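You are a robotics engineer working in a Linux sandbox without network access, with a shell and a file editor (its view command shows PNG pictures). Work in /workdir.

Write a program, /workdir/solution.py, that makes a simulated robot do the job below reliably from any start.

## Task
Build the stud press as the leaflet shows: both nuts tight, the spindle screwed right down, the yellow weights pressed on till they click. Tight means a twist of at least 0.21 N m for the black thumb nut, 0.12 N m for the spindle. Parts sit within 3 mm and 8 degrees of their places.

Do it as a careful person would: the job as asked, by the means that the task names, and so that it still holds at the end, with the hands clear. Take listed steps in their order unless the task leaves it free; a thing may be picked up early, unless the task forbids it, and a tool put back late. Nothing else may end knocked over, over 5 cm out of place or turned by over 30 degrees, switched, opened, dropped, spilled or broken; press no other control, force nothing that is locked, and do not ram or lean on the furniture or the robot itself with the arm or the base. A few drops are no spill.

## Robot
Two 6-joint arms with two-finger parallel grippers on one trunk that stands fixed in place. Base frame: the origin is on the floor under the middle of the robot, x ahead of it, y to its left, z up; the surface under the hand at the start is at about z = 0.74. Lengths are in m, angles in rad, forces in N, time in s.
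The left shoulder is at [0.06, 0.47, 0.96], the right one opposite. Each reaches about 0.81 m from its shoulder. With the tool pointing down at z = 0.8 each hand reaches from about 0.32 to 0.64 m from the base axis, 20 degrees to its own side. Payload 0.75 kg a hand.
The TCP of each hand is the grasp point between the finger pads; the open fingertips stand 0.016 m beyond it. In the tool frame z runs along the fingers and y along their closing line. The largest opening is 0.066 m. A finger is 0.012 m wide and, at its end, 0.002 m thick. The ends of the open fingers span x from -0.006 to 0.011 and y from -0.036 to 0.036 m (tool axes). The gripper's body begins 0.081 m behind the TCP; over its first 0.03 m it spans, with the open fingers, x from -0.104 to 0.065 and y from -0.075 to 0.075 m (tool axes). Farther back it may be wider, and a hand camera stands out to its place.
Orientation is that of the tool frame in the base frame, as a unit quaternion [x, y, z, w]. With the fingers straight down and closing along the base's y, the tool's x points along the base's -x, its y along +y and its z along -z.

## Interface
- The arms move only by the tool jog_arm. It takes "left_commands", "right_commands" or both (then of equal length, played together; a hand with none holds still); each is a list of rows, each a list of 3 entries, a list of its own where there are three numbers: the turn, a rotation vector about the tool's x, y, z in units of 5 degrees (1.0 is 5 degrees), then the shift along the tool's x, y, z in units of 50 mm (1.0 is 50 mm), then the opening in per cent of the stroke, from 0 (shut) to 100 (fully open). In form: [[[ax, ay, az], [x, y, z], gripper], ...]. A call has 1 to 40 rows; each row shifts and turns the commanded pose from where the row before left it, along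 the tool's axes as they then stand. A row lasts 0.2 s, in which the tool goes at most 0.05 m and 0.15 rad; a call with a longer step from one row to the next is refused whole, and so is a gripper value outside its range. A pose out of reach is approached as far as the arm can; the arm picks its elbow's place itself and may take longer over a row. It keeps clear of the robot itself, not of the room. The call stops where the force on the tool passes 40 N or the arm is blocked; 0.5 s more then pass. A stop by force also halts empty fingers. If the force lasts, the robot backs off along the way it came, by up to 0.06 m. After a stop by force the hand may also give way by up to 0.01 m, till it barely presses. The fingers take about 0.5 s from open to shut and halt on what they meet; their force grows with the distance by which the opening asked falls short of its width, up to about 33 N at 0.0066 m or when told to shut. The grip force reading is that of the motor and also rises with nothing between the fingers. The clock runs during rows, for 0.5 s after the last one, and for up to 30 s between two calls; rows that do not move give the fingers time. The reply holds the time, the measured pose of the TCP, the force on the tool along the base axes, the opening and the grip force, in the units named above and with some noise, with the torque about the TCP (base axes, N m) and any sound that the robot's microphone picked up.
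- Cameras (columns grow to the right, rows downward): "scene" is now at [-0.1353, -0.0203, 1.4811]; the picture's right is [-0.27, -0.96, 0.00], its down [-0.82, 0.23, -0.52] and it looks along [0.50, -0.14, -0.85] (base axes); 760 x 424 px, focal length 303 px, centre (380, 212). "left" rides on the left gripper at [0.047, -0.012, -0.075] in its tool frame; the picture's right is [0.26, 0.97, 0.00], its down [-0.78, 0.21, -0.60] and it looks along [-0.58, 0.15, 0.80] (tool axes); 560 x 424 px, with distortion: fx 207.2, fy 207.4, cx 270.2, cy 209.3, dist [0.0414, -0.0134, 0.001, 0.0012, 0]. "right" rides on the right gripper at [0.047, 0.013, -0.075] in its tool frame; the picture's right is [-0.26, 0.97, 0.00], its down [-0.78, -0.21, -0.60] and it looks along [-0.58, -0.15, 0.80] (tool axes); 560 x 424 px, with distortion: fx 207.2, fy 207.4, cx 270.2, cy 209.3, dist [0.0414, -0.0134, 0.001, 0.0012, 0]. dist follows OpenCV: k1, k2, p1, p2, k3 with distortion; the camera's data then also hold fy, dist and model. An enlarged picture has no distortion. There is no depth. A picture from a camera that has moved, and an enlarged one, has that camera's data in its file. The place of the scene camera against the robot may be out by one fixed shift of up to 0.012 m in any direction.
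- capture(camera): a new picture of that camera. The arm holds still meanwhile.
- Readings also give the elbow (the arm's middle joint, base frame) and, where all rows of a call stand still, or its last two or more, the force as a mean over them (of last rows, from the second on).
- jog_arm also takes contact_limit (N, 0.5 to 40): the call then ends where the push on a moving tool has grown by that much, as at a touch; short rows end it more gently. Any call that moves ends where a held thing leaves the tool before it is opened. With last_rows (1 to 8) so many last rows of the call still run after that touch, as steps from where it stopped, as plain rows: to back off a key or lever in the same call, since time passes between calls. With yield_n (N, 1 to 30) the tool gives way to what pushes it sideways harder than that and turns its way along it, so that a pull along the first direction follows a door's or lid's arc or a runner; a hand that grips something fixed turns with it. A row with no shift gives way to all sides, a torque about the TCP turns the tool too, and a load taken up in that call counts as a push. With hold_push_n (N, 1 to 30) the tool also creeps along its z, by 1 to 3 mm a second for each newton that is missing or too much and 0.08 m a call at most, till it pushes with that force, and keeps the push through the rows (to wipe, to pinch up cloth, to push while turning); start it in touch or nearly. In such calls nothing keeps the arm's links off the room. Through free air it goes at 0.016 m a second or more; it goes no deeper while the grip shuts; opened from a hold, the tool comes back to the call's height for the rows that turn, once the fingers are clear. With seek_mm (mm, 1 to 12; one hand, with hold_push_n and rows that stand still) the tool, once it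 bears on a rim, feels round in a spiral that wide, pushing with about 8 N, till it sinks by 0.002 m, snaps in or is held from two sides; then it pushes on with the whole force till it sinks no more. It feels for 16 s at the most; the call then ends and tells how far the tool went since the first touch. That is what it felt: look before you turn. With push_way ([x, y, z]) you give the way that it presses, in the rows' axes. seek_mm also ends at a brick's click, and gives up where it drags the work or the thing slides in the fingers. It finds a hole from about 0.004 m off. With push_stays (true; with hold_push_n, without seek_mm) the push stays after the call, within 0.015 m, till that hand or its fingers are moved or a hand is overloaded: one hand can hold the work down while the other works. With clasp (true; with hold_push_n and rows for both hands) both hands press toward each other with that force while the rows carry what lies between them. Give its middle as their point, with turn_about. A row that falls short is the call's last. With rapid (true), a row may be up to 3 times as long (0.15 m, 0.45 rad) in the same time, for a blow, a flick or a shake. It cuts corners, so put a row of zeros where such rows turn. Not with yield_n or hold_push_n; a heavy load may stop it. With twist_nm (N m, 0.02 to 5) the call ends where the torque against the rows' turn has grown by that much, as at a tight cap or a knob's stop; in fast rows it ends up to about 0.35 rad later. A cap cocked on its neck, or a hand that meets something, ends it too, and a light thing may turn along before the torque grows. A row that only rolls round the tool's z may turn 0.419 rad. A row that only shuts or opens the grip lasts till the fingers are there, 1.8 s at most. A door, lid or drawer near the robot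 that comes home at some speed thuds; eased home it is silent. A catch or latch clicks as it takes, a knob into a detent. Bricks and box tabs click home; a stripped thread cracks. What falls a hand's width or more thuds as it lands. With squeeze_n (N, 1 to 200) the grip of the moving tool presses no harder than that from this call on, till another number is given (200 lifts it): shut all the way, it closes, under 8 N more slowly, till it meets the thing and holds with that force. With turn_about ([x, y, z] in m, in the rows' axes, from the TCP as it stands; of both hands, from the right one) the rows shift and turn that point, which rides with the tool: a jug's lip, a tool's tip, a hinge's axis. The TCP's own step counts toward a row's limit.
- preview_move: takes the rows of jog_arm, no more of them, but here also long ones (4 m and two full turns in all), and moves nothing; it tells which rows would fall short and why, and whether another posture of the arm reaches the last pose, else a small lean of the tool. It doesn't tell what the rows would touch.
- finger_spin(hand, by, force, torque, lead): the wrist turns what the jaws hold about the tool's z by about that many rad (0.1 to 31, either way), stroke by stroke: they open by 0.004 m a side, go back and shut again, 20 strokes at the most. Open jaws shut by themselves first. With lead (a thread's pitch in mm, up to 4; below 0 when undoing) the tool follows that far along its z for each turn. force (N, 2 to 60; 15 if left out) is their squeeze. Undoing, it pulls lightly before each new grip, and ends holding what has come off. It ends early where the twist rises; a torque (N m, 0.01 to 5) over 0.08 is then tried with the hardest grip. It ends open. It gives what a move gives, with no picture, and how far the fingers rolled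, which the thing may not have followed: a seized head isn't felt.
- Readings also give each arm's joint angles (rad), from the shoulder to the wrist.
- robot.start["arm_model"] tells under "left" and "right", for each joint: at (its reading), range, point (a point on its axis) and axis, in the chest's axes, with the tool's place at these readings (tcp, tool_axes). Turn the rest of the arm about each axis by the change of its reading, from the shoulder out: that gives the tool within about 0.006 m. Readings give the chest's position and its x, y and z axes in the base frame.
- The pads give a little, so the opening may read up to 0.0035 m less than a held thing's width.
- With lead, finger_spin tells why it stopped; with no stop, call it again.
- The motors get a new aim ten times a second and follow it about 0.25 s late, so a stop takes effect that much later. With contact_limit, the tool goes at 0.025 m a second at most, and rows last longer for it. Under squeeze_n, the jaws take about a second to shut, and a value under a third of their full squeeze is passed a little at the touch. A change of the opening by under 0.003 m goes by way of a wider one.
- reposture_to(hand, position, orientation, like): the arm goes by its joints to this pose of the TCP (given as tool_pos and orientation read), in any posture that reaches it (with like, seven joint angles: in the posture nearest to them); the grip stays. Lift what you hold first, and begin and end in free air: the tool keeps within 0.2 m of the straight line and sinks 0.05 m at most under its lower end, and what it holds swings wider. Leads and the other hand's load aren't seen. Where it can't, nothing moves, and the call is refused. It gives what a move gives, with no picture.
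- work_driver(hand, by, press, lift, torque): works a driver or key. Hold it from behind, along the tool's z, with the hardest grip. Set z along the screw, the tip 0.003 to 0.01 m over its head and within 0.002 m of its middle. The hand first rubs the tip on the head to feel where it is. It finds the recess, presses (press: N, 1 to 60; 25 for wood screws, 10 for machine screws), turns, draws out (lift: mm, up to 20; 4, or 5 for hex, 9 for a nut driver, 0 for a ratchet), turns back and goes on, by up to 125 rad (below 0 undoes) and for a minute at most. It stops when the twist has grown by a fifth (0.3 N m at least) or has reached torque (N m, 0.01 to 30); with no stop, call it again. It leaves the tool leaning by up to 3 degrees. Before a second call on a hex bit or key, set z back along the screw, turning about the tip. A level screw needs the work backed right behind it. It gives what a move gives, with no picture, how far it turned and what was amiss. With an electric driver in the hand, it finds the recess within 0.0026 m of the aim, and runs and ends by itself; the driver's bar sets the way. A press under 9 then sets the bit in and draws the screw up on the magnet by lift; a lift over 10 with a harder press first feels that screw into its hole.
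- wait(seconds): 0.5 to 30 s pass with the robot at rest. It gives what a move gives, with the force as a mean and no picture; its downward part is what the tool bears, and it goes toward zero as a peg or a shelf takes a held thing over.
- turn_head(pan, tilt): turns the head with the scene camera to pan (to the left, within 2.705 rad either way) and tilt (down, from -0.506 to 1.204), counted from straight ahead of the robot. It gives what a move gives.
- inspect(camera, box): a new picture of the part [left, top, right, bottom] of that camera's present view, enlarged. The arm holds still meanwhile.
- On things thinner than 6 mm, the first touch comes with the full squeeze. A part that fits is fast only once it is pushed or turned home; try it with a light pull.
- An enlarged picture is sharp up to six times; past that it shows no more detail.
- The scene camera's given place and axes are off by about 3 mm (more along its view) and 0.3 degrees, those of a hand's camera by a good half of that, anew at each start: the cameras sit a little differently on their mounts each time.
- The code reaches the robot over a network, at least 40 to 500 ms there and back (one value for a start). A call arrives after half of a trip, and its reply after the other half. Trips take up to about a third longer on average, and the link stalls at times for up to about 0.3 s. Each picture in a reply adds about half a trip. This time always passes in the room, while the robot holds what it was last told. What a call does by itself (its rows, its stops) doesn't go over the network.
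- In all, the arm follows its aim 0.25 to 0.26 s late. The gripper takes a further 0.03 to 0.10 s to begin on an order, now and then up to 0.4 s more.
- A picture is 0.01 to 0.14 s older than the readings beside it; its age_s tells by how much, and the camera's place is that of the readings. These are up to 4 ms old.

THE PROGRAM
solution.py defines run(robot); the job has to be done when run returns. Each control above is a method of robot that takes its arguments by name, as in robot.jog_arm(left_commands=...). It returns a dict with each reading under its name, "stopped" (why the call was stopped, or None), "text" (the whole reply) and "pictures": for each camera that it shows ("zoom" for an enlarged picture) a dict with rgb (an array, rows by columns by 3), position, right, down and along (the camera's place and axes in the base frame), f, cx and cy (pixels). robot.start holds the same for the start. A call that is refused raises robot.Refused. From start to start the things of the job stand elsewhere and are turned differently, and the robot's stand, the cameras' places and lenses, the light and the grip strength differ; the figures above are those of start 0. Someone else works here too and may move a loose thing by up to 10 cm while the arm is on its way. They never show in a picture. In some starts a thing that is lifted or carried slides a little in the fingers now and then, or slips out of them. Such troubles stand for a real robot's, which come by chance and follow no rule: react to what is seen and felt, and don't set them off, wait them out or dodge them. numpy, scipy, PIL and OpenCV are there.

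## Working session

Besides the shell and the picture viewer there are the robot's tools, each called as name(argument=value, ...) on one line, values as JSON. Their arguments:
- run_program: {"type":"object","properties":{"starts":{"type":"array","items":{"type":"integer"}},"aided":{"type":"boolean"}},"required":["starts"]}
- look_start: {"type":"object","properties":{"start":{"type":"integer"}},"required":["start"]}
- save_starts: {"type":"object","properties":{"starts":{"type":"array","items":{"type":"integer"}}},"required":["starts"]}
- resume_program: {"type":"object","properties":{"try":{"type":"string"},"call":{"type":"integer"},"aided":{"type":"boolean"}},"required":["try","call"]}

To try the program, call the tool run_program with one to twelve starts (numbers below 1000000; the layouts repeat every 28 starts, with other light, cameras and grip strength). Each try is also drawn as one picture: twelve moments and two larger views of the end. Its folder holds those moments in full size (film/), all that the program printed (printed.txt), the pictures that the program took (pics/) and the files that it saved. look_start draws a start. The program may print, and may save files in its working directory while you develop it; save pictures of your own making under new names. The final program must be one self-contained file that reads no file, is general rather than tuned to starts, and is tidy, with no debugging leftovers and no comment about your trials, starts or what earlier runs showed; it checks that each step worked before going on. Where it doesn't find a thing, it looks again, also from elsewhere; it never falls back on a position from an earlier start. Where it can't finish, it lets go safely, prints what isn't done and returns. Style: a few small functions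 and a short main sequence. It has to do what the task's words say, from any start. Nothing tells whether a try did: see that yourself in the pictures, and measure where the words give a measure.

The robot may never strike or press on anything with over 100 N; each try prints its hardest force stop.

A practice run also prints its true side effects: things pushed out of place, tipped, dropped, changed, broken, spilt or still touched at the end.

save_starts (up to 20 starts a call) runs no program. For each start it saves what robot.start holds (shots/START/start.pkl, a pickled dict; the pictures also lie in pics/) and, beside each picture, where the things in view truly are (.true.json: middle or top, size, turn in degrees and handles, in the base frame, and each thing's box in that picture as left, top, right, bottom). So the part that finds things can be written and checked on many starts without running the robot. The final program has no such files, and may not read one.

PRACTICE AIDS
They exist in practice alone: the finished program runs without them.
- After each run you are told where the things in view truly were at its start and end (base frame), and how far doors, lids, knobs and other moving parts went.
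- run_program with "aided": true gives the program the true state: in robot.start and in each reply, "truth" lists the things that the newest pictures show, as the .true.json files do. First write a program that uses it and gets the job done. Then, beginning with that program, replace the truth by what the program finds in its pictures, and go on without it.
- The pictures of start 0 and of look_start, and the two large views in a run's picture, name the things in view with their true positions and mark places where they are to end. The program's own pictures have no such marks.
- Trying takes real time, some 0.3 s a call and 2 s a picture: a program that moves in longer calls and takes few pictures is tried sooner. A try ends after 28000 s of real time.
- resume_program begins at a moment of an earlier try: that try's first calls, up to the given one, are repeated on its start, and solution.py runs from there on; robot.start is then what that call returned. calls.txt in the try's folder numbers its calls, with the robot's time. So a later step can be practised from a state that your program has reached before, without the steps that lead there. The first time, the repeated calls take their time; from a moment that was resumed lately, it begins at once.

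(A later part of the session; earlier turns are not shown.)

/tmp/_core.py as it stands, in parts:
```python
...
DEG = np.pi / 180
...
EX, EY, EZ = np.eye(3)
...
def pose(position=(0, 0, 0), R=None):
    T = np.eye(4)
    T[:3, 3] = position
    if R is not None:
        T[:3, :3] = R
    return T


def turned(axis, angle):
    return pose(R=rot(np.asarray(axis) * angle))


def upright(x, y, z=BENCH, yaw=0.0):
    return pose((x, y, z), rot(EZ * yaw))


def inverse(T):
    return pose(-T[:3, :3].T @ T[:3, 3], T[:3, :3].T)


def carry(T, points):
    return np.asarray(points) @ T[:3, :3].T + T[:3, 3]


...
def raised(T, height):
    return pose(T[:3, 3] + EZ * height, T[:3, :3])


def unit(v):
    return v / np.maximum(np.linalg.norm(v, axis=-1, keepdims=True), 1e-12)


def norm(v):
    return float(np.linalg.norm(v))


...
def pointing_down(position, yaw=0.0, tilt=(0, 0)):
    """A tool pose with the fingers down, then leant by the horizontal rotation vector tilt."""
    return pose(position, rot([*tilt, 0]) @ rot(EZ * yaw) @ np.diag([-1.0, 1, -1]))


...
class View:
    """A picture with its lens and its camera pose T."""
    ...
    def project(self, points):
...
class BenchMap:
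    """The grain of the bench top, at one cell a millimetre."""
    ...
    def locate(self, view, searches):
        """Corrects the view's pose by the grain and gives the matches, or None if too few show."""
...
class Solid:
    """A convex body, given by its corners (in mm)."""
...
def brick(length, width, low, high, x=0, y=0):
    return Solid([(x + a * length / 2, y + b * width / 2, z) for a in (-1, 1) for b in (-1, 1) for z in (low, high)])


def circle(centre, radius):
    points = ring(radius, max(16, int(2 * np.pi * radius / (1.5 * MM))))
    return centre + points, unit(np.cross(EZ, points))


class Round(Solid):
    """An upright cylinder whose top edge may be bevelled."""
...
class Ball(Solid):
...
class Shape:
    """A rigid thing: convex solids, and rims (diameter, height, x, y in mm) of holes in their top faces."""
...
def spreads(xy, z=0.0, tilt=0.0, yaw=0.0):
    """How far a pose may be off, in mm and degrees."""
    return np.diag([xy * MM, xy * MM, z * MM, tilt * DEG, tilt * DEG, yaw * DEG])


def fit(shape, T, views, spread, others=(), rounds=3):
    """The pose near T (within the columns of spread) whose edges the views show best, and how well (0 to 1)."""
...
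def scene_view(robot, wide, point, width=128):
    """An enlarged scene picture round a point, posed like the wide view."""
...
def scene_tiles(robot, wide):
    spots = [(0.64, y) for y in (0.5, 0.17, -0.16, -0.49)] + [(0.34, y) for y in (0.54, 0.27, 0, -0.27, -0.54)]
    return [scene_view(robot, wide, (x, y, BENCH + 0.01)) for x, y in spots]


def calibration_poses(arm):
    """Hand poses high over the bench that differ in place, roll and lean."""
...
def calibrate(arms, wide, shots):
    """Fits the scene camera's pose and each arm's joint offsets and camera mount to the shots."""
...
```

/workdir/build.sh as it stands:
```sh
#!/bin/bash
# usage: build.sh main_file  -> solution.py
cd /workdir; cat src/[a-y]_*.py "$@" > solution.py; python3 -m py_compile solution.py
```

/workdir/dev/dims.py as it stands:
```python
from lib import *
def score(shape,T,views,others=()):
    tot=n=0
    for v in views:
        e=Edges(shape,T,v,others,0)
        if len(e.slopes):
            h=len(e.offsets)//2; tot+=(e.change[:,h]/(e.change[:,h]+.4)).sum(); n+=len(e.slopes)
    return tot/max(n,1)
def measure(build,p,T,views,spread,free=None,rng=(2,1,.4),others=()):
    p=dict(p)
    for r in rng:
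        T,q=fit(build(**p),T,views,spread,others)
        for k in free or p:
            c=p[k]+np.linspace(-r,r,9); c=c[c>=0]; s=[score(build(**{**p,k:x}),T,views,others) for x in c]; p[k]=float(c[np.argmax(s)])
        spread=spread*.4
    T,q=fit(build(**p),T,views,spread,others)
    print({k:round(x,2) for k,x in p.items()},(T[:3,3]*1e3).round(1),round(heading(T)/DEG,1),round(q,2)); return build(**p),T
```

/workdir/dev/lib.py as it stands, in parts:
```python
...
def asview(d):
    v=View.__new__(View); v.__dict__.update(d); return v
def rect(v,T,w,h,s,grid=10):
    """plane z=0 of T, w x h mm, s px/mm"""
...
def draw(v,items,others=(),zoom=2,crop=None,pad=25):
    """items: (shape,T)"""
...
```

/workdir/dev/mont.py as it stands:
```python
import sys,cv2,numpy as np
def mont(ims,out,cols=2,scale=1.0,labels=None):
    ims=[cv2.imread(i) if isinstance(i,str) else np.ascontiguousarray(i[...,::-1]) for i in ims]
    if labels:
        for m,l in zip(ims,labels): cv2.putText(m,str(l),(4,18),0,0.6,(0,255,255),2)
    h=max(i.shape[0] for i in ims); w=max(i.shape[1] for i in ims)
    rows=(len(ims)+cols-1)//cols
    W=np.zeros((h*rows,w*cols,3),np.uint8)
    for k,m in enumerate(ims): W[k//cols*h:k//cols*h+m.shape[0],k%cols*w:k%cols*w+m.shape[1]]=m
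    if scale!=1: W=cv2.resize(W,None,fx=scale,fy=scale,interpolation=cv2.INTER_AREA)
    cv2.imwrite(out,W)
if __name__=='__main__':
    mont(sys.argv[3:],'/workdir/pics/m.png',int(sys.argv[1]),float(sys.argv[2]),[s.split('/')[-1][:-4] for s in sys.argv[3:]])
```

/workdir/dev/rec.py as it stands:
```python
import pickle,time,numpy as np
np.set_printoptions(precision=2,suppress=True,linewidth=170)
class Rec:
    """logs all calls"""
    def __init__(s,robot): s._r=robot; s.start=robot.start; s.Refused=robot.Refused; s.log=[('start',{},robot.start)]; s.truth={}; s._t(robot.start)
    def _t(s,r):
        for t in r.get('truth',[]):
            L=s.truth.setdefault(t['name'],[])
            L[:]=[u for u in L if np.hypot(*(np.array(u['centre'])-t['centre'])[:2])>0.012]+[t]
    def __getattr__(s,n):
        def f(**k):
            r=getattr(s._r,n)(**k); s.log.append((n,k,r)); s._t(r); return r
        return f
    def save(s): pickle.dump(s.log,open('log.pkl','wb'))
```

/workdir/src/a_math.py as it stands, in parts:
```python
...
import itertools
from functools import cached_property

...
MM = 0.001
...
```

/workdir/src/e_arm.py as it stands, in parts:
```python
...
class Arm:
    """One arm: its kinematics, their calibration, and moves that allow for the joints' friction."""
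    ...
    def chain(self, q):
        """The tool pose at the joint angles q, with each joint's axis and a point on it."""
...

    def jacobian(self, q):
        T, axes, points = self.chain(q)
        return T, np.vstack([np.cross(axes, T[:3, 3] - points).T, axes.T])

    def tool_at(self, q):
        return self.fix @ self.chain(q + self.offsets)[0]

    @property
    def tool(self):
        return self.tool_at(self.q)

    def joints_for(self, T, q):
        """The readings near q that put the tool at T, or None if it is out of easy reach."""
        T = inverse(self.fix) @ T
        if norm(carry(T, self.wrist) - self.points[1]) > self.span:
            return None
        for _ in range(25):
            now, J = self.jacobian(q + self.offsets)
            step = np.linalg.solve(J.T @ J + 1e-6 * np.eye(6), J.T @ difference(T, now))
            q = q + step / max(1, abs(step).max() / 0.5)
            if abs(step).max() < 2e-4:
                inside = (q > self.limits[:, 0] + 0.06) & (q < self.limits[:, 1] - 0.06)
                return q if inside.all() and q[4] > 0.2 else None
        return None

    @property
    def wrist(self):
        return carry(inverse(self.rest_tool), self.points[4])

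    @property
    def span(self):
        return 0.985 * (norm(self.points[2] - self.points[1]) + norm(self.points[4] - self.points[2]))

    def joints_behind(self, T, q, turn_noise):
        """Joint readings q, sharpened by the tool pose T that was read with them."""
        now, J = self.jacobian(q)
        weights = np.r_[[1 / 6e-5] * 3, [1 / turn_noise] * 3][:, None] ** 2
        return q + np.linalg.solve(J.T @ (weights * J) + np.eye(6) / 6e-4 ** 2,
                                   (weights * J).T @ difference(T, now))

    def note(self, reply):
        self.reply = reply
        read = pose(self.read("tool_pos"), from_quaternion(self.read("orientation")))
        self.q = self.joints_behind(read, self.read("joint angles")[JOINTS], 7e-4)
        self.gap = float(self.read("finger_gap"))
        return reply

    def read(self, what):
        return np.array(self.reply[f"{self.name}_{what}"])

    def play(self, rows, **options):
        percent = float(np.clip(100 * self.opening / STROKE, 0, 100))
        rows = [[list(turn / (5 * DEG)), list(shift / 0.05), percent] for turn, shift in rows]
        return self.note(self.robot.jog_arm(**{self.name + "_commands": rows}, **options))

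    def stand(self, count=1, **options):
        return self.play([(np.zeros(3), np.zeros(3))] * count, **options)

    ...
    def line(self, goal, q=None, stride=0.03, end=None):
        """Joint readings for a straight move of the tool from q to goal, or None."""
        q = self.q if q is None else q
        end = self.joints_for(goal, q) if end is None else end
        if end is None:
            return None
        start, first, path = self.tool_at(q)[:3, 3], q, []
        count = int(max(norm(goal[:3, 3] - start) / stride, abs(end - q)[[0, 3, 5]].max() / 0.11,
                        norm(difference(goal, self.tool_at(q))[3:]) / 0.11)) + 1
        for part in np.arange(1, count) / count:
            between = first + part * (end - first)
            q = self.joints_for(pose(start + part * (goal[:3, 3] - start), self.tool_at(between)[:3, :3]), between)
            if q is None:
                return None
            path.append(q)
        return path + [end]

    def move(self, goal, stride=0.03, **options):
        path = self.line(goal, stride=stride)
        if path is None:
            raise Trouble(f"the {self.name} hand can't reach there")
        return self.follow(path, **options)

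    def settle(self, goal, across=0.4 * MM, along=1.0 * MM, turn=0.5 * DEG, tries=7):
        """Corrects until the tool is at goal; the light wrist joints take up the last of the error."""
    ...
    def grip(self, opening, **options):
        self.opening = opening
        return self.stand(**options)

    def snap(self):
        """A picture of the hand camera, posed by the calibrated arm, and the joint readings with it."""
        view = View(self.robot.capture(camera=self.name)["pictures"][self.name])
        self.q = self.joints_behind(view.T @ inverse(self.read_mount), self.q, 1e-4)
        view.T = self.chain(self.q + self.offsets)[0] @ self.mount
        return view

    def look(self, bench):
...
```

View /workdir/pics/m.png

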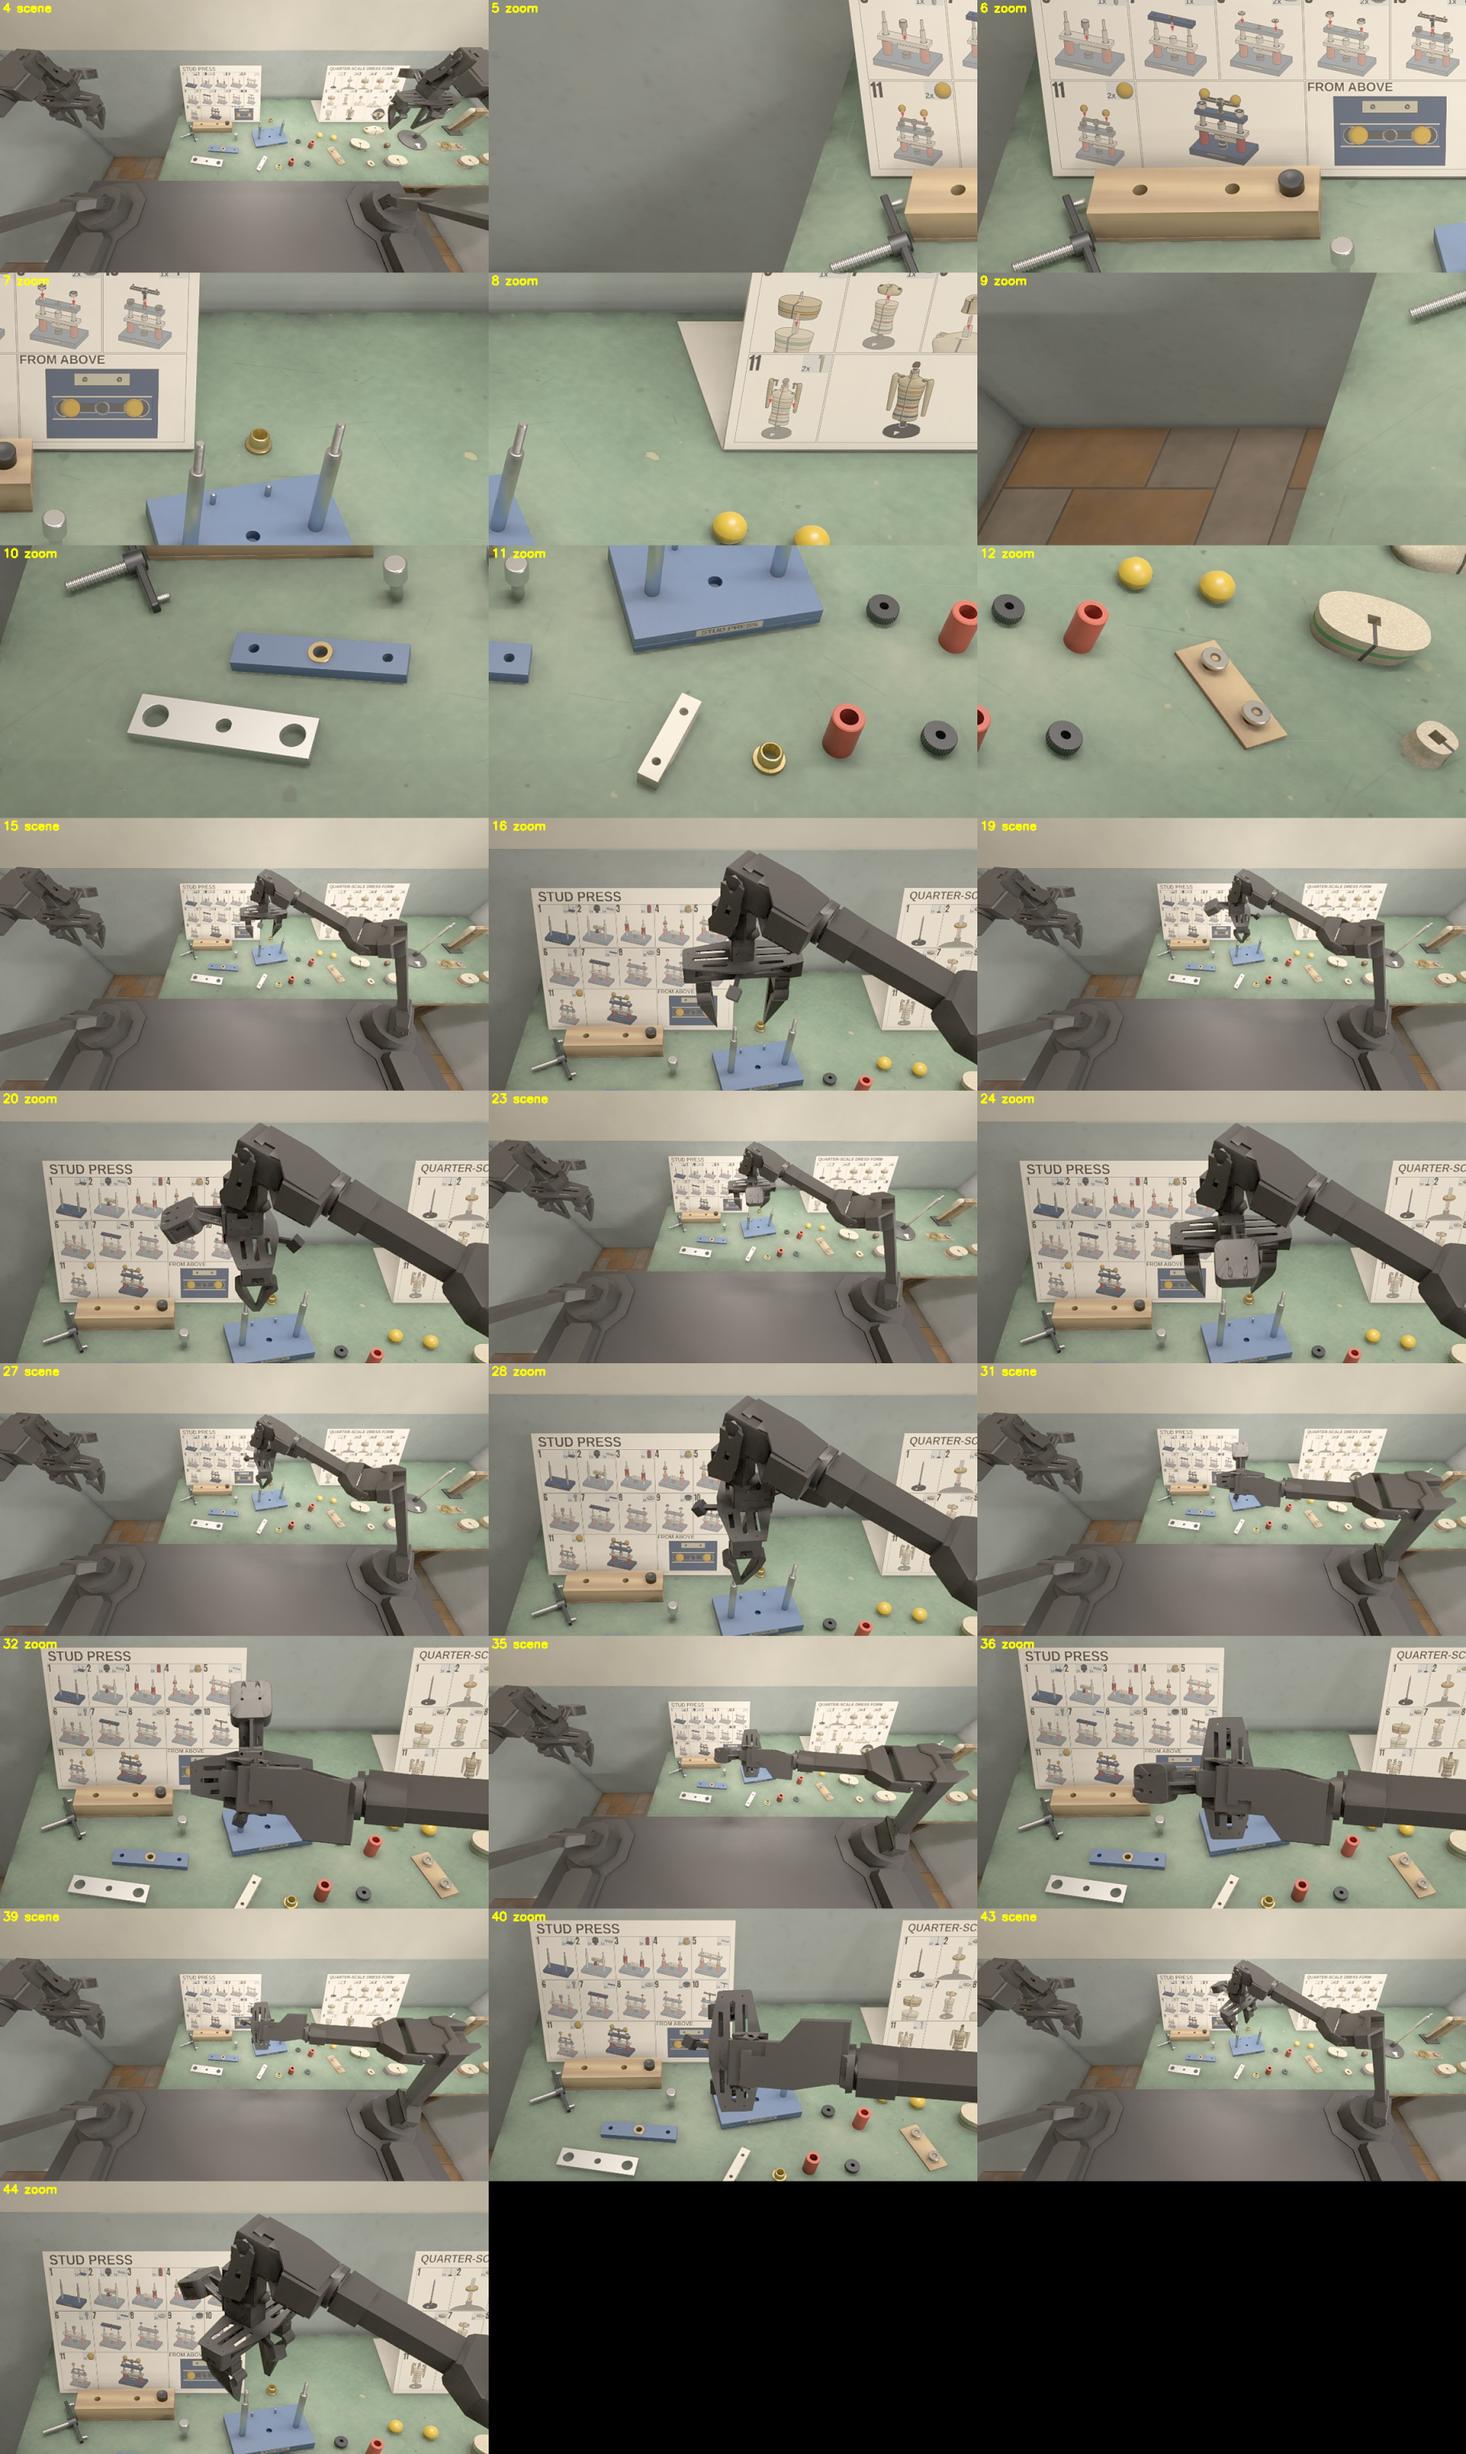

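```bash
cd /workdir
cat > src/d_parts.py <<'E'

# ---------------------------------------------------------------- the parts (mm, z up from each part's foot)

POST, PIN, PIN_ROW, ARM_PIN = 58, 26, 44, 48
DECK, SHOULDER, POST_TOP = 21.5, 121, 154
SIDES = (-1, 1)
SHAPES = {
    "bed": Shape(brick(169.5, 107.5, 0, DECK, 0, 6),
                 *[solid for s in SIDES for solid in (Round(13.7, DECK, SHOULDER, s * POST, bevel=1),
                                                      Round(7.8, SHOULDER, POST_TOP, s * POST, bevel=1, sunk=True),
                                                      Round(5.8, DECK, 33.5, s * PIN, PIN_ROW, bevel=1.5))],
                 rims=[(13.1, DECK, 0, 0)]),
    "anvil": Shape(Round(24, 11, 25, bevel=1), Round(12, 0, 11, sunk=True)),
    "fence": Shape(brick(84, 18, 0, 15.7), rims=[(7.5, 15.7, s * PIN, 0) for s in SIDES]),
    "spring": Shape(Round(26, 0, 45, bevel=1), rims=[(15.2, 45, 0, 0)]),
    "bush": Shape(Round(26.7, 0, 4.5, bevel=0.5), Round(20, 4.5, 17, bevel=2), rims=[(14.8, 17, 0, 0)]),
    "ram plate": Shape(brick(151.5, 37.7, 0, 12), rims=[(13.1, 12, 0, 0)] + [(21.4, 12, s * POST, 0) for s in SIDES]),
    "punch": Shape(Round(22, 30, 50, bevel=1.5), Round(12, 0, 30, sunk=True)),
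    "cross bar": Shape(brick(151.7, 31.8, 0, 14), Round(21.5, 12, 16, sunk=True),
                       rims=[(12.7, 16, 0, 0)] + [(9.2, 14, s * POST, 0) for s in SIDES]),
    "washer": Shape(Round(22, 0, 4, bevel=0.6), rims=[(9, 4, 0, 0)]),
    "nut": Shape(Round(27.6, 0, 14.3, bevel=0.7), rims=[(8.6, 14.3, 0, 0)]),
    "spindle": Shape(brick(115, 12, 63.5, 71), Round(21.5, 56.5, 74.5, bevel=1), Round(12, 0, 56.5, sunk=True),
                     *[Round(5.8, 71, 82.5, s * ARM_PIN, bevel=1.5) for s in SIDES]),
    "weight": Shape(Ball(29.8, 11.5)),
    "block": Shape(brick(210, 56, 0, 42), rims=[(13, 42, x, 0) for x in (-62, 24)]),
}

E
python3 - <<'E'
s=open('/workdir/src/e_arm.py').read()
s=s.replace('''    def joints_for(self, T, q):''','''    def joints_for(self, T, q, stretch=0.985):''').replace("> self.span:","> stretch * self.span:").replace("return 0.985 * (norm(self.points[2] - self.points[1]) + norm(self.points[4] - self.points[2]))","return norm(self.points[2] - self.points[1]) + norm(self.points[4] - self.points[2])")
s=s.replace("self.tool_at(between)[:3, :3]), between)","self.tool_at(between)[:3, :3]), between, 1)")
open('/workdir/src/e_arm.py','w').write(s)
E
cat > dev/harness.py <<'E'


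import sys,os,time,pickle,glob; sys.path.insert(0,'/workdir/dev')
from rec import Rec
park=lambda a: pointing_down((0.24,a.side*0.47,1.10))
def setup(robot):
    arms=[Arm(robot,'left'),Arm(robot,'right')]
    for a in arms: a.move(park(a),stride=0.045)
    robot.turn_head(pan=0,tilt=0.9)
    wide=View(robot.capture(camera='scene')['pictures']['scene'])
    tiles=scene_tiles(robot,wide)
    bench=BenchMap(tiles); shots=[]; hv=[]
    for a in arms:
        for T in calibration_poses(a):
            a.move(T,stride=0.045,still=2); v=a.snap(); f=bench.locate(v,[45,12,5])
            if f: shots.append((a,a.q,*f)); hv.append((a,a.q,v))
            else: print('no fix')
        a.move(park(a),stride=0.045)
    calibrate(arms,wide,shots)
    for v in tiles: v.T=wide.T
    bench=BenchMap(tiles)
    for a,q,v in hv: v.T=a.chain(q+a.offsets)[0]@a.mount; bench.locate(v,[5])
    return arms,wide,tiles,bench,[v for _,_,v in hv]
def bare(o): return {k:v for k,v in o.__dict__.items() if k not in('robot','tone','reply')}
def save(robot,arms,wide,tiles,hv,name='state.pkl'):
    pickle.dump(dict(arms=[bare(a) for a in arms],wide=bare(wide),tiles=[bare(v) for v in tiles],hv=[bare(v) for v in hv],truth=robot.truth,calls=len(robot.log)-1),open(name,'wb')); print('saved at call',len(robot.log)-1)
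def make(c,d): o=c.__new__(c); o.__dict__.update(d); return o
def load(robot,path):
    d=pickle.load(open(path,'rb')); arms=[make(Arm,a) for a in d['arms']]
    for a in arms: a.robot=robot
    robot.truth=d['truth']; tiles=[make(View,v) for v in d['tiles']]
    return arms,make(View,d['wide']),tiles,BenchMap(tiles),[make(View,v) for v in d['hv']]
E
cat > dev/x3.py <<'E'
def run(robot):
    robot=Rec(robot)
    arms,wide,tiles,bench,hv=setup(robot); save(robot,arms,wide,tiles,hv)
    if robot.truth['press bed'][0]['yaw']!=113: return
    out=[]; a=arms[1]
    p=np.array([.27,-.2,1.0]); d=unit(p-wide.eye); z=unit(np.cross(d,np.cross(-EZ,d)))
    for k,(y,op) in enumerate([(d,.066),(np.cross(z,d),.066),(np.cross(z,d),.02)]):
        T=pose(p,np.column_stack([np.cross(y,z),y,z]))
        if a.line(T) is None: T=T@turned(EZ,np.pi)
        a.opening=op; a.move(T,still=3); a.look(bench)
        out.append((bare(scene_view(robot,wide,carry(a.tool,(0,0,-.07)),200)),a.tool,a.gap))
    for a in arms[::-1]:
      a.move(pointing_down((.34,a.side*.2,.95)))
      for op in (.066,.04,.025,.012,0):
        a.grip(op); a.stand(); v=a.look(bench); out.append((bare(v),a.tool,a.gap))
      a.move(park(a))
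    pickle.dump(out,open('grip.pkl','wb'))
E
./build.sh dev/harness.py dev/x3.py
```

```text
(no output)
```

run_program(starts=[13,10], aided=true)

```text
start 13: the program ran to its end; ended at 144 s after 82 calls; force stops 0; side effects: none; picture: runs/011_start13/film.png
truly, at the start (base frame, m): press bed middle [0.397, 0.015, 0.817], turned 113.0 degrees; black anvil die middle [0.487, 0.193, 0.783], turned -90.0 degrees; white fence bar middle [0.273, 0.095, 0.748], turned 98.0 degrees; ram plate middle [0.312, 0.439, 0.746], turned -6.0 degrees; steel punch die middle [0.43, 0.234, 0.751], turned -88.0 degrees; blue cross bar middle [0.35, 0.286, 0.748], turned -89.0 degrees; red rubber spring middle [0.401, -0.257, 0.762], turned -158.0 degrees; brass guide bush middle [0.321, -0.296, 0.748], turned -115.0 degrees; thick washer middle [0.251, -0.238, 0.755], turned -77.0 degrees; red rubber spring middle [0.425, -0.197, 0.762], turned 113.0 degrees; brass guide bush middle [0.515, -0.233, 0.748], turned 81.0 degrees; thick washer middle [0.305, -0.225, 0.755], turned -77.0 degrees; black thumb nut middle [0.323, -0.12, 0.747], turned -137.0 degrees; black thumb nut middle [0.444, -0.13, 0.747], turned 48.0 degrees; spindle middle [0.487, 0.333, 0.787], turned 0.0 degrees; yellow fly weight middle [0.463, -0.319, 0.753], turned -62.0 degrees
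truly, at the end (base frame, m): press bed middle [0.397, 0.015, 0.817], turned 113.0 degrees; black anvil die middle [0.487, 0.193, 0.783], turned -90.0 degrees; white fence bar middle [0.273, 0.095, 0.748], turned 98.0 degrees; ram plate middle [0.312, 0.439, 0.746], turned -6.0 degrees; steel punch die middle [0.43, 0.234, 0.751], turned -88.0 degrees; blue cross bar middle [0.35, 0.286, 0.748], turned -89.0 degrees; red rubber spring middle [0.401, -0.257, 0.762], turned -158.0 degrees; brass guide bush middle [0.321, -0.296, 0.748], turned -115.0 degrees; thick washer middle [0.251, -0.238, 0.755], turned -77.0 degrees; red rubber spring middle [0.425, -0.197, 0.762], turned 113.0 degrees; brass guide bush middle [0.515, -0.233, 0.748], turned 81.0 degrees; thick washer middle [0.305, -0.225, 0.755], turned -77.0 degrees; black thumb nut middle [0.323, -0.12, 0.747], turned -137.0 degrees; black thumb nut middle [0.444, -0.13, 0.747], turned 48.0 degrees; spindle middle [0.487, 0.333, 0.787], turned 0.0 degrees; yellow fly weight middle [0.463, -0.319, 0.753], turned -62.0 degrees
saved at call 39

start 10: the program ran to its end; ended at 69 s after 39 calls; force stops 0; side effects: none; picture: runs/011_start10/film.png
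truly, at the start (base frame, m): press bed middle [0.511, -0.008, 0.817], turned -76.0 degrees; black anvil die middle [0.56, 0.13, 0.783], turned -90.0 degrees; white fence bar middle [0.342, -0.196, 0.748], turned -70.0 degrees; ram plate middle [0.354, 0.063, 0.746], turned -118.0 degrees; steel punch die middle [0.32, 0.192, 0.765], turned 75.0 degrees; blue cross bar middle [0.477, 0.306, 0.748], turned -93.0 degrees; red rubber spring middle [0.304, -0.084, 0.762], turned 18.0 degrees; brass guide bush middle [0.538, -0.204, 0.748], turned -88.0 degrees; thick washer middle [0.337, -0.361, 0.755], turned -70.0 degrees; red rubber spring middle [0.702, -0.188, 0.762], turned 170.0 degrees; brass guide bush middle [0.395, -0.06, 0.748], turned -79.0 degrees; thick washer middle [0.389, -0.342, 0.755], turned -70.0 degrees; black thumb nut middle [0.42, -0.2, 0.747], turned 60.0 degrees; black thumb nut middle [0.484, -0.162, 0.747], turned -142.0 degrees; spindle middle [0.596, 0.342, 0.751], turned -138.0 degrees; yellow fly weight middle [0.469, -0.339, 0.753], turned -30.0 degrees
truly, at the end (base frame, m): press bed middle [0.511, -0.008, 0.817], turned -76.0 degrees; black anvil die middle [0.56, 0.13, 0.783], turned -90.0 degrees; white fence bar middle [0.342, -0.196, 0.748], turned -70.0 degrees; ram plate middle [0.354, 0.063, 0.746], turned -118.0 degrees; steel punch die middle [0.32, 0.192, 0.765], turned 75.0 degrees; blue cross bar middle [0.477, 0.306, 0.748], turned -93.0 degrees; red rubber spring middle [0.304, -0.084, 0.762], turned 18.0 degrees; brass guide bush middle [0.538, -0.204, 0.748], turned -88.0 degrees; thick washer middle [0.337, -0.361, 0.755], turned -70.0 degrees; red rubber spring middle [0.702, -0.188, 0.762], turned 170.0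 degrees; brass guide bush middle [0.395, -0.06, 0.748], turned -79.0 degrees; thick washer middle [0.389, -0.342, 0.755], turned -70.0 degrees; black thumb nut middle [0.42, -0.2, 0.747], turned 60.0 degrees; black thumb nut middle [0.484, -0.162, 0.747], turned -142.0 degrees; spindle middle [0.596, 0.342, 0.751], turned -138.0 degrees; yellow fly weight middle [0.469, -0.339, 0.753], turned -30.0 degrees
saved at call 39
```

```bash
cd /workdir && cat > /tmp/g2.py <<'E'
from lib import *
o=pickle.load(open('runs/011_start13/grip.pkl','rb'))
ims=[]
for k,(v,T,g) in enumerate(o[:3]):
    v=asview(v); v.rgb=(255*(v.rgb/255.)**.6).astype(np.uint8)
    # picture right = tool z, up = x (side) or y (front)
    R=np.column_stack([EZ,EX,EY]) if k==0 else np.column_stack([EZ,EY,-EX])
    ims.append(rect(v,T@pose((0,0,-.06),R),180,220,2.9)); print(g)
mont(ims,'pics/m.png',3)
E
./py /tmp/g2.py
```

```text
0.0663
0.0663
0.0202
```

View /workdir/pics/m.png

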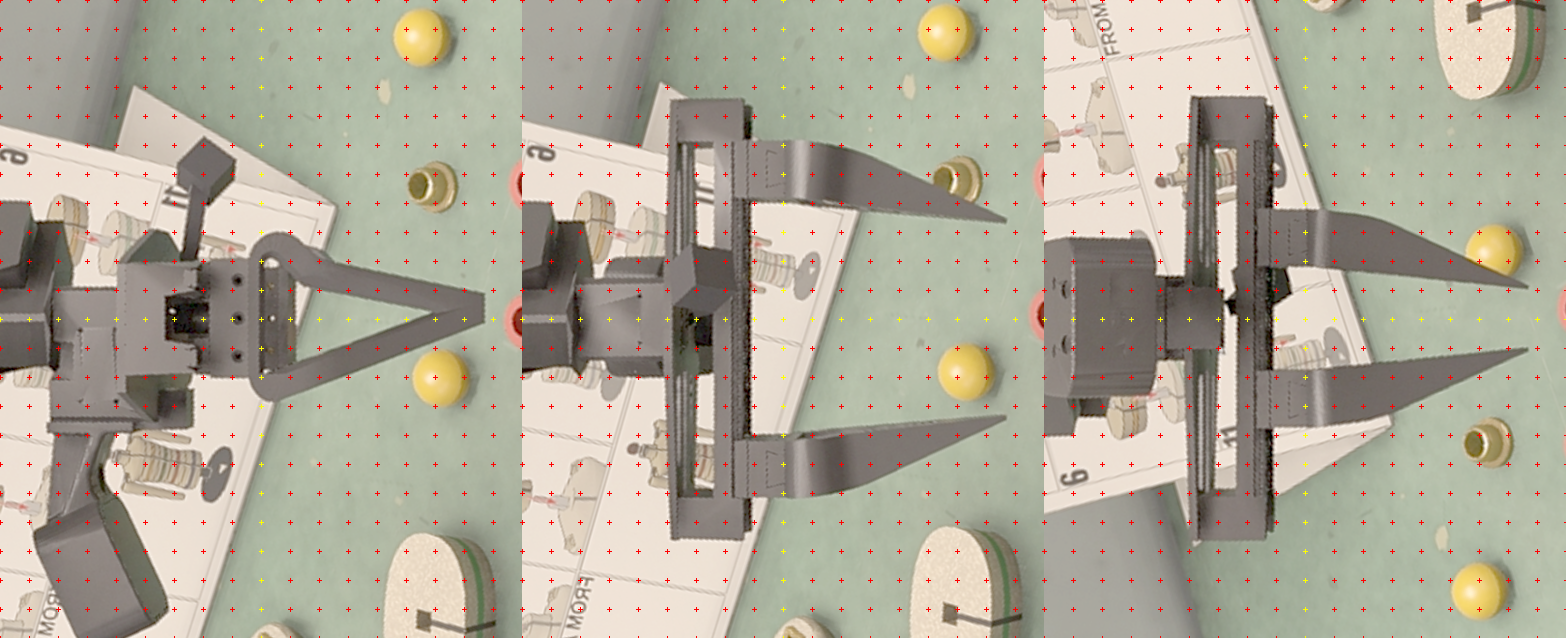

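```bash
cd /workdir && cat >> src/d_parts.py <<'E'
TIP = 16.5
HAND_BODY = [brick(43, 153, -99, -70), brick(24, 48, -89, -66, 52), brick(72, 46, -139, -91, -75),
             brick(20, 30, -113, -82, -30), brick(80, 60, -240, -99)]


@lru_cache(maxsize=None)
def hand_shape(gap):
    """The gripper in tool axes, with its fingers gap mm apart."""
    sections = [(TIP, -2.5, 9.5, 0, 2), (-36, -20, 20, 4, 22), (-56, -28, 29, 6, 27), (-70, -21, 21, 7, 27)]
    fingers = [Solid([(x, side * (gap / 2 + y), z) for z, x0, x1, y0, y1 in part for x in (x0, x1) for y in (y0, y1)])
               for side in SIDES for part in (sections[:2], sections[1:])]
    return Shape(*fingers, *HAND_BODY)

E
sed -i 's/from functools import cached_property/from functools import cached_property, lru_cache/' src/a_math.py
cat > /tmp/g3.py <<'E'
from lib import *
o=pickle.load(open('runs/011_start13/grip.pkl','rb'))
ims=[]
for v,T,g in [o[i] for i in (3,5,7,8,10,12)]:
    v=asview(v); im=(255*(v.rgb/255.)**.55).astype(np.uint8)
    for s in hand_shape(round(g/MM)).solids[:4]:
        P=v.project(carry(T,np.vstack(s.edge_points)))
        for x,y in P: cv2.circle(im,(int(x),int(y)),1,(255,0,255),-1)
    ims.append(im[60:]); print(g)
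mont(ims,'pics/m.png',3)
E
./py /tmp/g3.py
```

```text
0.0657
0.0247
0.0
0.0659
0.0251
0.0
```

View /workdir/pics/m.png

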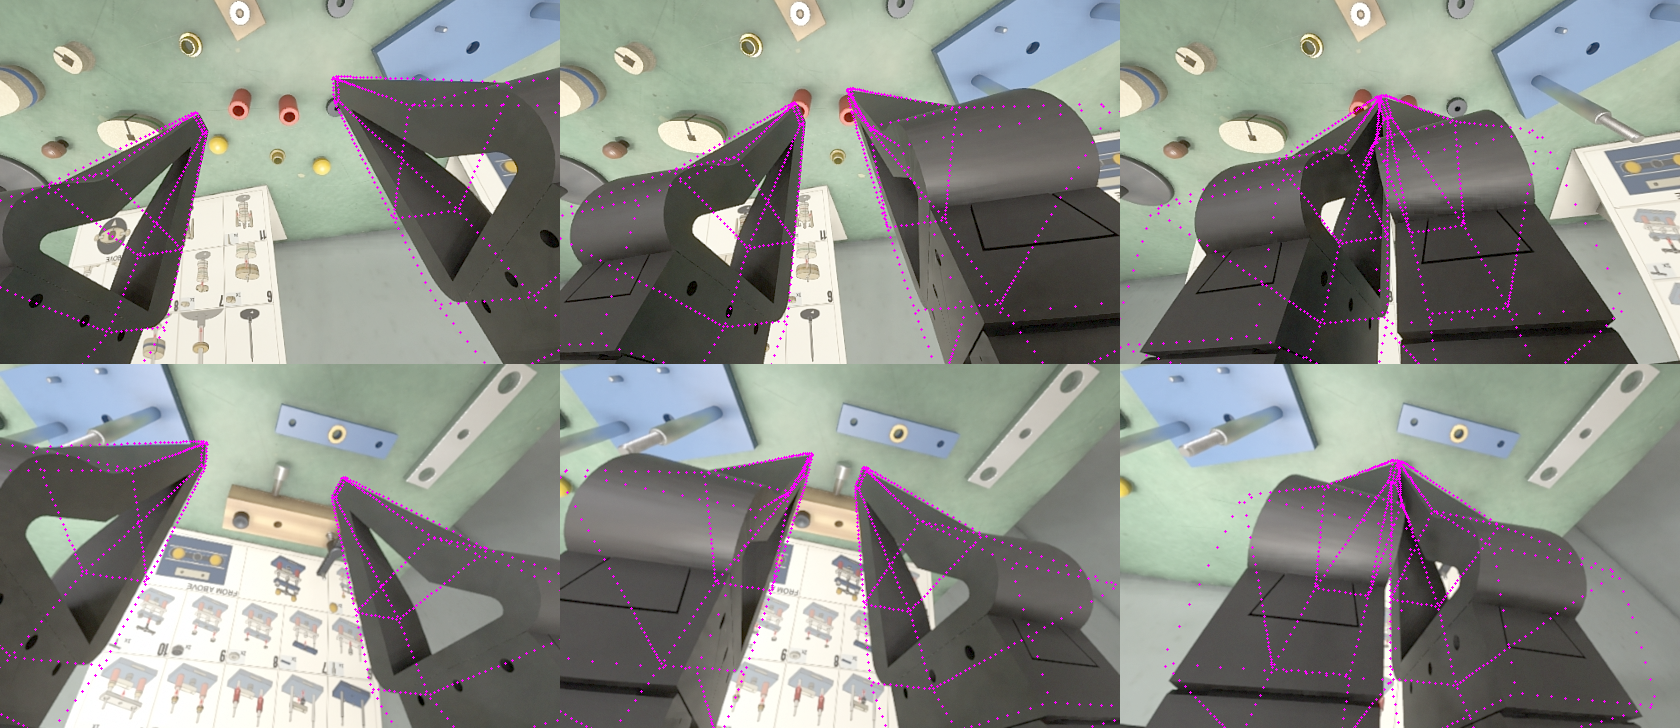

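```bash
cd /workdir && python3 - <<'E'
s=open('src/d_parts.py').read()
s=s.replace("(-56, -28, 29, 6, 27), (-70, -21, 21, 7, 27)]","(-49, -25, 28, 5, 26), (-58, -28, 30, 6, 27),\n                (-70, -21, 21, 7, 27)]")
open('src/d_parts.py','w').write(s)
s=open('src/e_arm.py').read()
a=s.index("    def snap(self)")
s=s[:a]+'''    @property
    def shape(self):
        return hand_shape(round(self.gap / MM))

    def mask(self, view):
        for finger in self.shape.solids[:4]:
            pixels = view.project(carry(view.T @ inverse(self.mount), np.vstack(finger.edge_points)))
            cv2.fillConvexPoly(view.blocked, cv2.convexHull(pixels.round().astype(np.int32)), 1)
        view.blocked = cv2.dilate(view.blocked, np.ones((int(view.focal[0] / 80) * 2 + 3,) * 2, np.uint8))
        return view

    def snap(self):
        """A picture of the hand camera, posed by the calibrated arm."""
        view = View(self.robot.capture(camera=self.name)["pictures"][self.name])
        self.q = self.joints_behind(view.T @ inverse(self.read_mount), self.q, 1e-4)
        view.T = self.chain(self.q + self.offsets)[0] @ self.mount
        return self.mask(view)

    def look(self, bench):
        """A picture of the hand camera, posed by the bench's grain, which also corrects the tool's pose."""
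        view = self.snap()
        expected = view.T
        if not bench.locate(view, [5]):
            view.T = self.fix @ expected
        self.fix = view.T @ inverse(expected)
        return view

    def zoom(self, view, point, radius):
        """An enlarged picture round a point, taken from where view was."""
        half = np.clip(radius * view.focal[0] / norm(point - view.eye) * 1.2, 36, 150) * np.array([4 / 3, 1])
        middle = np.clip(view.project(point), half, view.size - half)
        box = [int(v) for v in np.r_[middle - half, middle + half]]
        close = View(self.robot.inspect(camera=self.name, box=box)["pictures"]["zoom"])
        close.T = view.T
        return self.mask(close)

'''
open('src/e_arm.py','w').write(s)
E
cat > dev/x4.py <<'E'
def tr(robot,name,k=0):
    t=robot.truth[name][k]; return upright(t['centre'][0],t['centre'][1],t['foot_top_z'][0],t['yaw']*DEG)
def rep(a,tag): print(tag,a.tool[:3,3]/MM,'F',a.read('force'),'T',a.read('torque'),'gap',round(a.gap/MM,1),a.reply['stopped'])
def run(robot):
    robot=Rec(robot)
    arms,wide,tiles,bench,hv=load(robot,'/workdir/runs/011_start13/state.pkl')
    B,q=fit(SHAPES['bed'],tr(robot,'press bed'),tiles,spreads(12,0,0,2)); B,q=fit(SHAPES['bed'],B,hv+tiles,spreads(2,0,0,1)); print(B[:3,3],q)
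    a=arms[1]; p=carry(B,(-POST*MM,0,0)); G=pointing_down(p+EZ*.1,0.3)@pose((-.003,0,0))
    a.opening=.04; a.move(raised(G,.1)); a.look(bench); a.move(G); a.settle(G,1*MM,2*MM,1*DEG,3); a.grip(0); a.stand(3); rep(a,'gripped')
    def see():
        nonlocal B
        v=scene_view(robot,wide,B[:3,3]+EZ*.05,170); t=robot.truth['press bed'][-1]; print('   bed',t['centre'],t['yaw'],t['tilt'],t['foot_top_z'])
    for k in range(3):
        a.play([(np.zeros(3),-EZ*.004)]*2+[(np.zeros(3),np.zeros(3))]*3); rep(a,'up'); see()
    a.play([(np.zeros(3),EZ*.004)]*6+[(np.zeros(3),np.zeros(3))]*3); rep(a,'down'); see()
    for k in range(4):
        a.play([(np.zeros(3),a.tool[:3,:3].T@EX*.004)]*4); rep(a,'drag'); see()
    for k in range(3):
        a.play([(EZ*.08,np.zeros(3))]*3); rep(a,'turn'); see()
    a.grip(.04); a.play([(np.zeros(3),-EZ*.02)]*6); see(); print(a.reply['text'])
E
./build.sh dev/harness.py dev/x4.py
```

```text
(no output)
```

resume_program(try="011_start13", call=39, aided=true)

```text
start 13: the program ran to its end; ended at 115 s after 32 calls; force stops 0; side effects: none; picture: runs/012_start13/film.png
truly, at the start (base frame, m): press bed middle [0.397, 0.015, 0.817], turned 113.0 degrees; black anvil die middle [0.487, 0.193, 0.783], turned -90.0 degrees; white fence bar middle [0.273, 0.095, 0.748], turned 98.0 degrees; ram plate middle [0.312, 0.439, 0.746], turned -6.0 degrees; steel punch die middle [0.43, 0.234, 0.751], turned -88.0 degrees; blue cross bar middle [0.35, 0.286, 0.748], turned -89.0 degrees; red rubber spring middle [0.401, -0.257, 0.762], turned -158.0 degrees; brass guide bush middle [0.321, -0.296, 0.748], turned -115.0 degrees; thick washer middle [0.251, -0.238, 0.755], turned -77.0 degrees; red rubber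 spring middle [0.425, -0.197, 0.762], turned 113.0 degrees; brass guide bush middle [0.515, -0.233, 0.748], turned 81.0 degrees; thick washer middle [0.305, -0.225, 0.755], turned -77.0 degrees; black thumb nut middle [0.323, -0.12, 0.747], turned -137.0 degrees; black thumb nut middle [0.444, -0.13, 0.747], turned 48.0 degrees; spindle middle [0.487, 0.333, 0.787], turned 0.0 degrees; yellow fly weight middle [0.463, -0.319, 0.753], turned -62.0 degrees
truly, at the end (base frame, m): press bed middle [0.42, 0.013, 0.817], turned 127.0 degrees; black anvil die middle [0.487, 0.193, 0.783], turned -90.0 degrees; white fence bar middle [0.273, 0.095, 0.748], turned 98.0 degrees; ram plate middle [0.312, 0.439, 0.746], turned -6.0 degrees; steel punch die middle [0.43, 0.234, 0.751], turned -88.0 degrees; blue cross bar middle [0.35, 0.286, 0.748], turned -89.0 degrees; red rubber spring middle [0.401, -0.257, 0.762], turned -158.0 degrees; brass guide bush middle [0.321, -0.296, 0.748], turned -115.0 degrees; thick washer middle [0.251, -0.238, 0.755], turned -77.0 degrees; red rubber spring middle [0.425, -0.197, 0.762], turned 113.0 degrees; brass guide bush middle [0.515, -0.233, 0.748], turned 81.0 degrees; thick washer middle [0.305, -0.225, 0.755], turned -77.0 degrees; black thumb nut middle [0.323, -0.12, 0.747], turned -137.0 degrees; black thumb nut middle [0.444, -0.13, 0.747], turned 48.0 degrees; spindle middle [0.487, 0.333, 0.787], turned 0.0 degrees; yellow fly weight middle [0.463, -0.319, 0.753], turned -62.0 degrees
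3.5 None
   bed [0.397, 0.015, 0.817] 113.0 0 [0.74, 0.894]
up [418.44 -39.6  844.08] F [ -2.5  -1.8 -13.3] T [ 0.31 -0.11 -0.07] gap 13.7 None
   bed [0.395, 0.013, 0.817] 111.0 0 [0.74, 0.894]
up [416.13 -40.94 844.98] F [  0.    0.8 -14.7] T [0.36 0.01 0.08] gap 13.6 None
   bed [0.394, 0.012, 0.817] 110.0 0 [0.74, 0.894]
down [418.85 -40.21 844.49] F [-3.1 -5.7  1.2] T [-0.07  0.25  0.08] gap 13.6 None
   bed [0.396, 0.012, 0.817] 111.0 0 [0.74, 0.894]
drag [429.   -37.92 844.88] F [-11.  -13.1  -0.9] T [ 0.23  0.01 -0.02] gap 13.7 None
   bed [0.402, 0.012, 0.817] 115.0 0 [0.74, 0.894]
drag [441.05 -34.11 845.09] F [-13.9 -12.5  -5.6] T [ 0.12 -0.02 -0.05] gap 13.7 None
   bed [0.409, 0.013, 0.817] 120.0 0 [0.74, 0.894]
drag [453.01 -29.8  845.51] F [-13.8 -10.1  -4.9] T [ 0.   -0.01  0.04] gap 14.0 None
   bed [0.416, 0.014, 0.817] 125.0 0 [0.74, 0.894]
drag [461.37 -25.87 858.16] F [-11.2  -7.6 -11.6] T [-0.13 -0.18  0.02] gap 14.1 None
   bed [0.419, 0.013, 0.817] 126.0 0 [0.74, 0.894]
turn [463.35 -27.66 859.61] F [-4.1 -1.5  9.3] T [-0.46  0.23  0.08] gap 13.6 None
   bed [0.419, 0.013, 0.817] 126.0 0 [0.74, 0.894]
turn [466.94 -28.79 864.18] F [-7.8 -4.6 -2.4] T [-0.15 -0.05  0.07] gap 13.3 None
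   bed [0.419, 0.014, 0.817] 127.0 0 [0.74, 0.894]
turn [478.69 -33.25 862.81] F [ 2.2  1.5 -0.6] T [ 0.    0.01 -0.02] gap 0.2 stopped in row 3 (right hand): the held thing left the tool; the commanded pose is now the measured one
   bed [0.42, 0.013, 0.817] 127.0 0 [0.74, 0.894]
   bed [0.42, 0.013, 0.817] 127.0 0 [0.74, 0.894]
clock: 114.4
left_tool_pos: [0.2368, 0.472, 1.1061]
left_orientation: [-0.003, 1.0, 0.001, 0.014]
left_force: [1.2, -0.3, -0.6]
left_torque: [0.02, -0.03, 0.0]
left_finger_gap: 0.0659
left_grasp_force: 0.0
left_joint angles: [-0.009, -0.604, 0.0, 1.957, -0.002, 1.763, -0.005]
left_elbow: [-0.0607, 0.4657, 1.2412]
right_tool_pos: [0.4783, -0.0307, 0.87]
right_orientation: [0.181, 0.983, 0.026, 0.01]
right_force: [0.5, 0.9, -1.0]
right_torque: [0.04, -0.02, 0.0]
right_finger_gap: 0.0401
right_grasp_force: 0.1
right_joint angles: [0.806, 1.155, 0.0, 0.274, 0.012, 1.658, 1.171]
right_elbow: [0.266, -0.2548, 1.028]
right hand out of reach, approached as far as the arm can: row 2 (row 2: the arm is stretched; short by 0.02 m and 0.0 rad)
right joints allow a turn about the tool's z of: [1.745, -4.189]
chest position: [-0.0, -0.0001, 0.9599]
chest axes: [[1.0, 0.0, 0.0], [0.0, 1.0, 0.0], [0.0, 0.0, 1.0]]
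head pan, tilt: [0.002, 0.901]
```

```bash
cd /workdir && python3 - <<'E'
s=open('dev/x4.py').read()
a=s.index("    for k in range(3):\n        a.play([(np.zeros(3),-EZ*.004)]*2")
s=s[:a]+'''    for k in range(7):
        a.play([(np.zeros(3),a.tool[:3,:3].T@np.array([-.004,-.0015,0]))]*6); rep(a,'drag'); see()
    a.grip(.04); a.play([(np.zeros(3),-EZ*.02)]*5); see()
'''
open('dev/x4.py','w').write(s)
E
./build.sh dev/harness.py dev/x4.py
```

```text
(no output)
```

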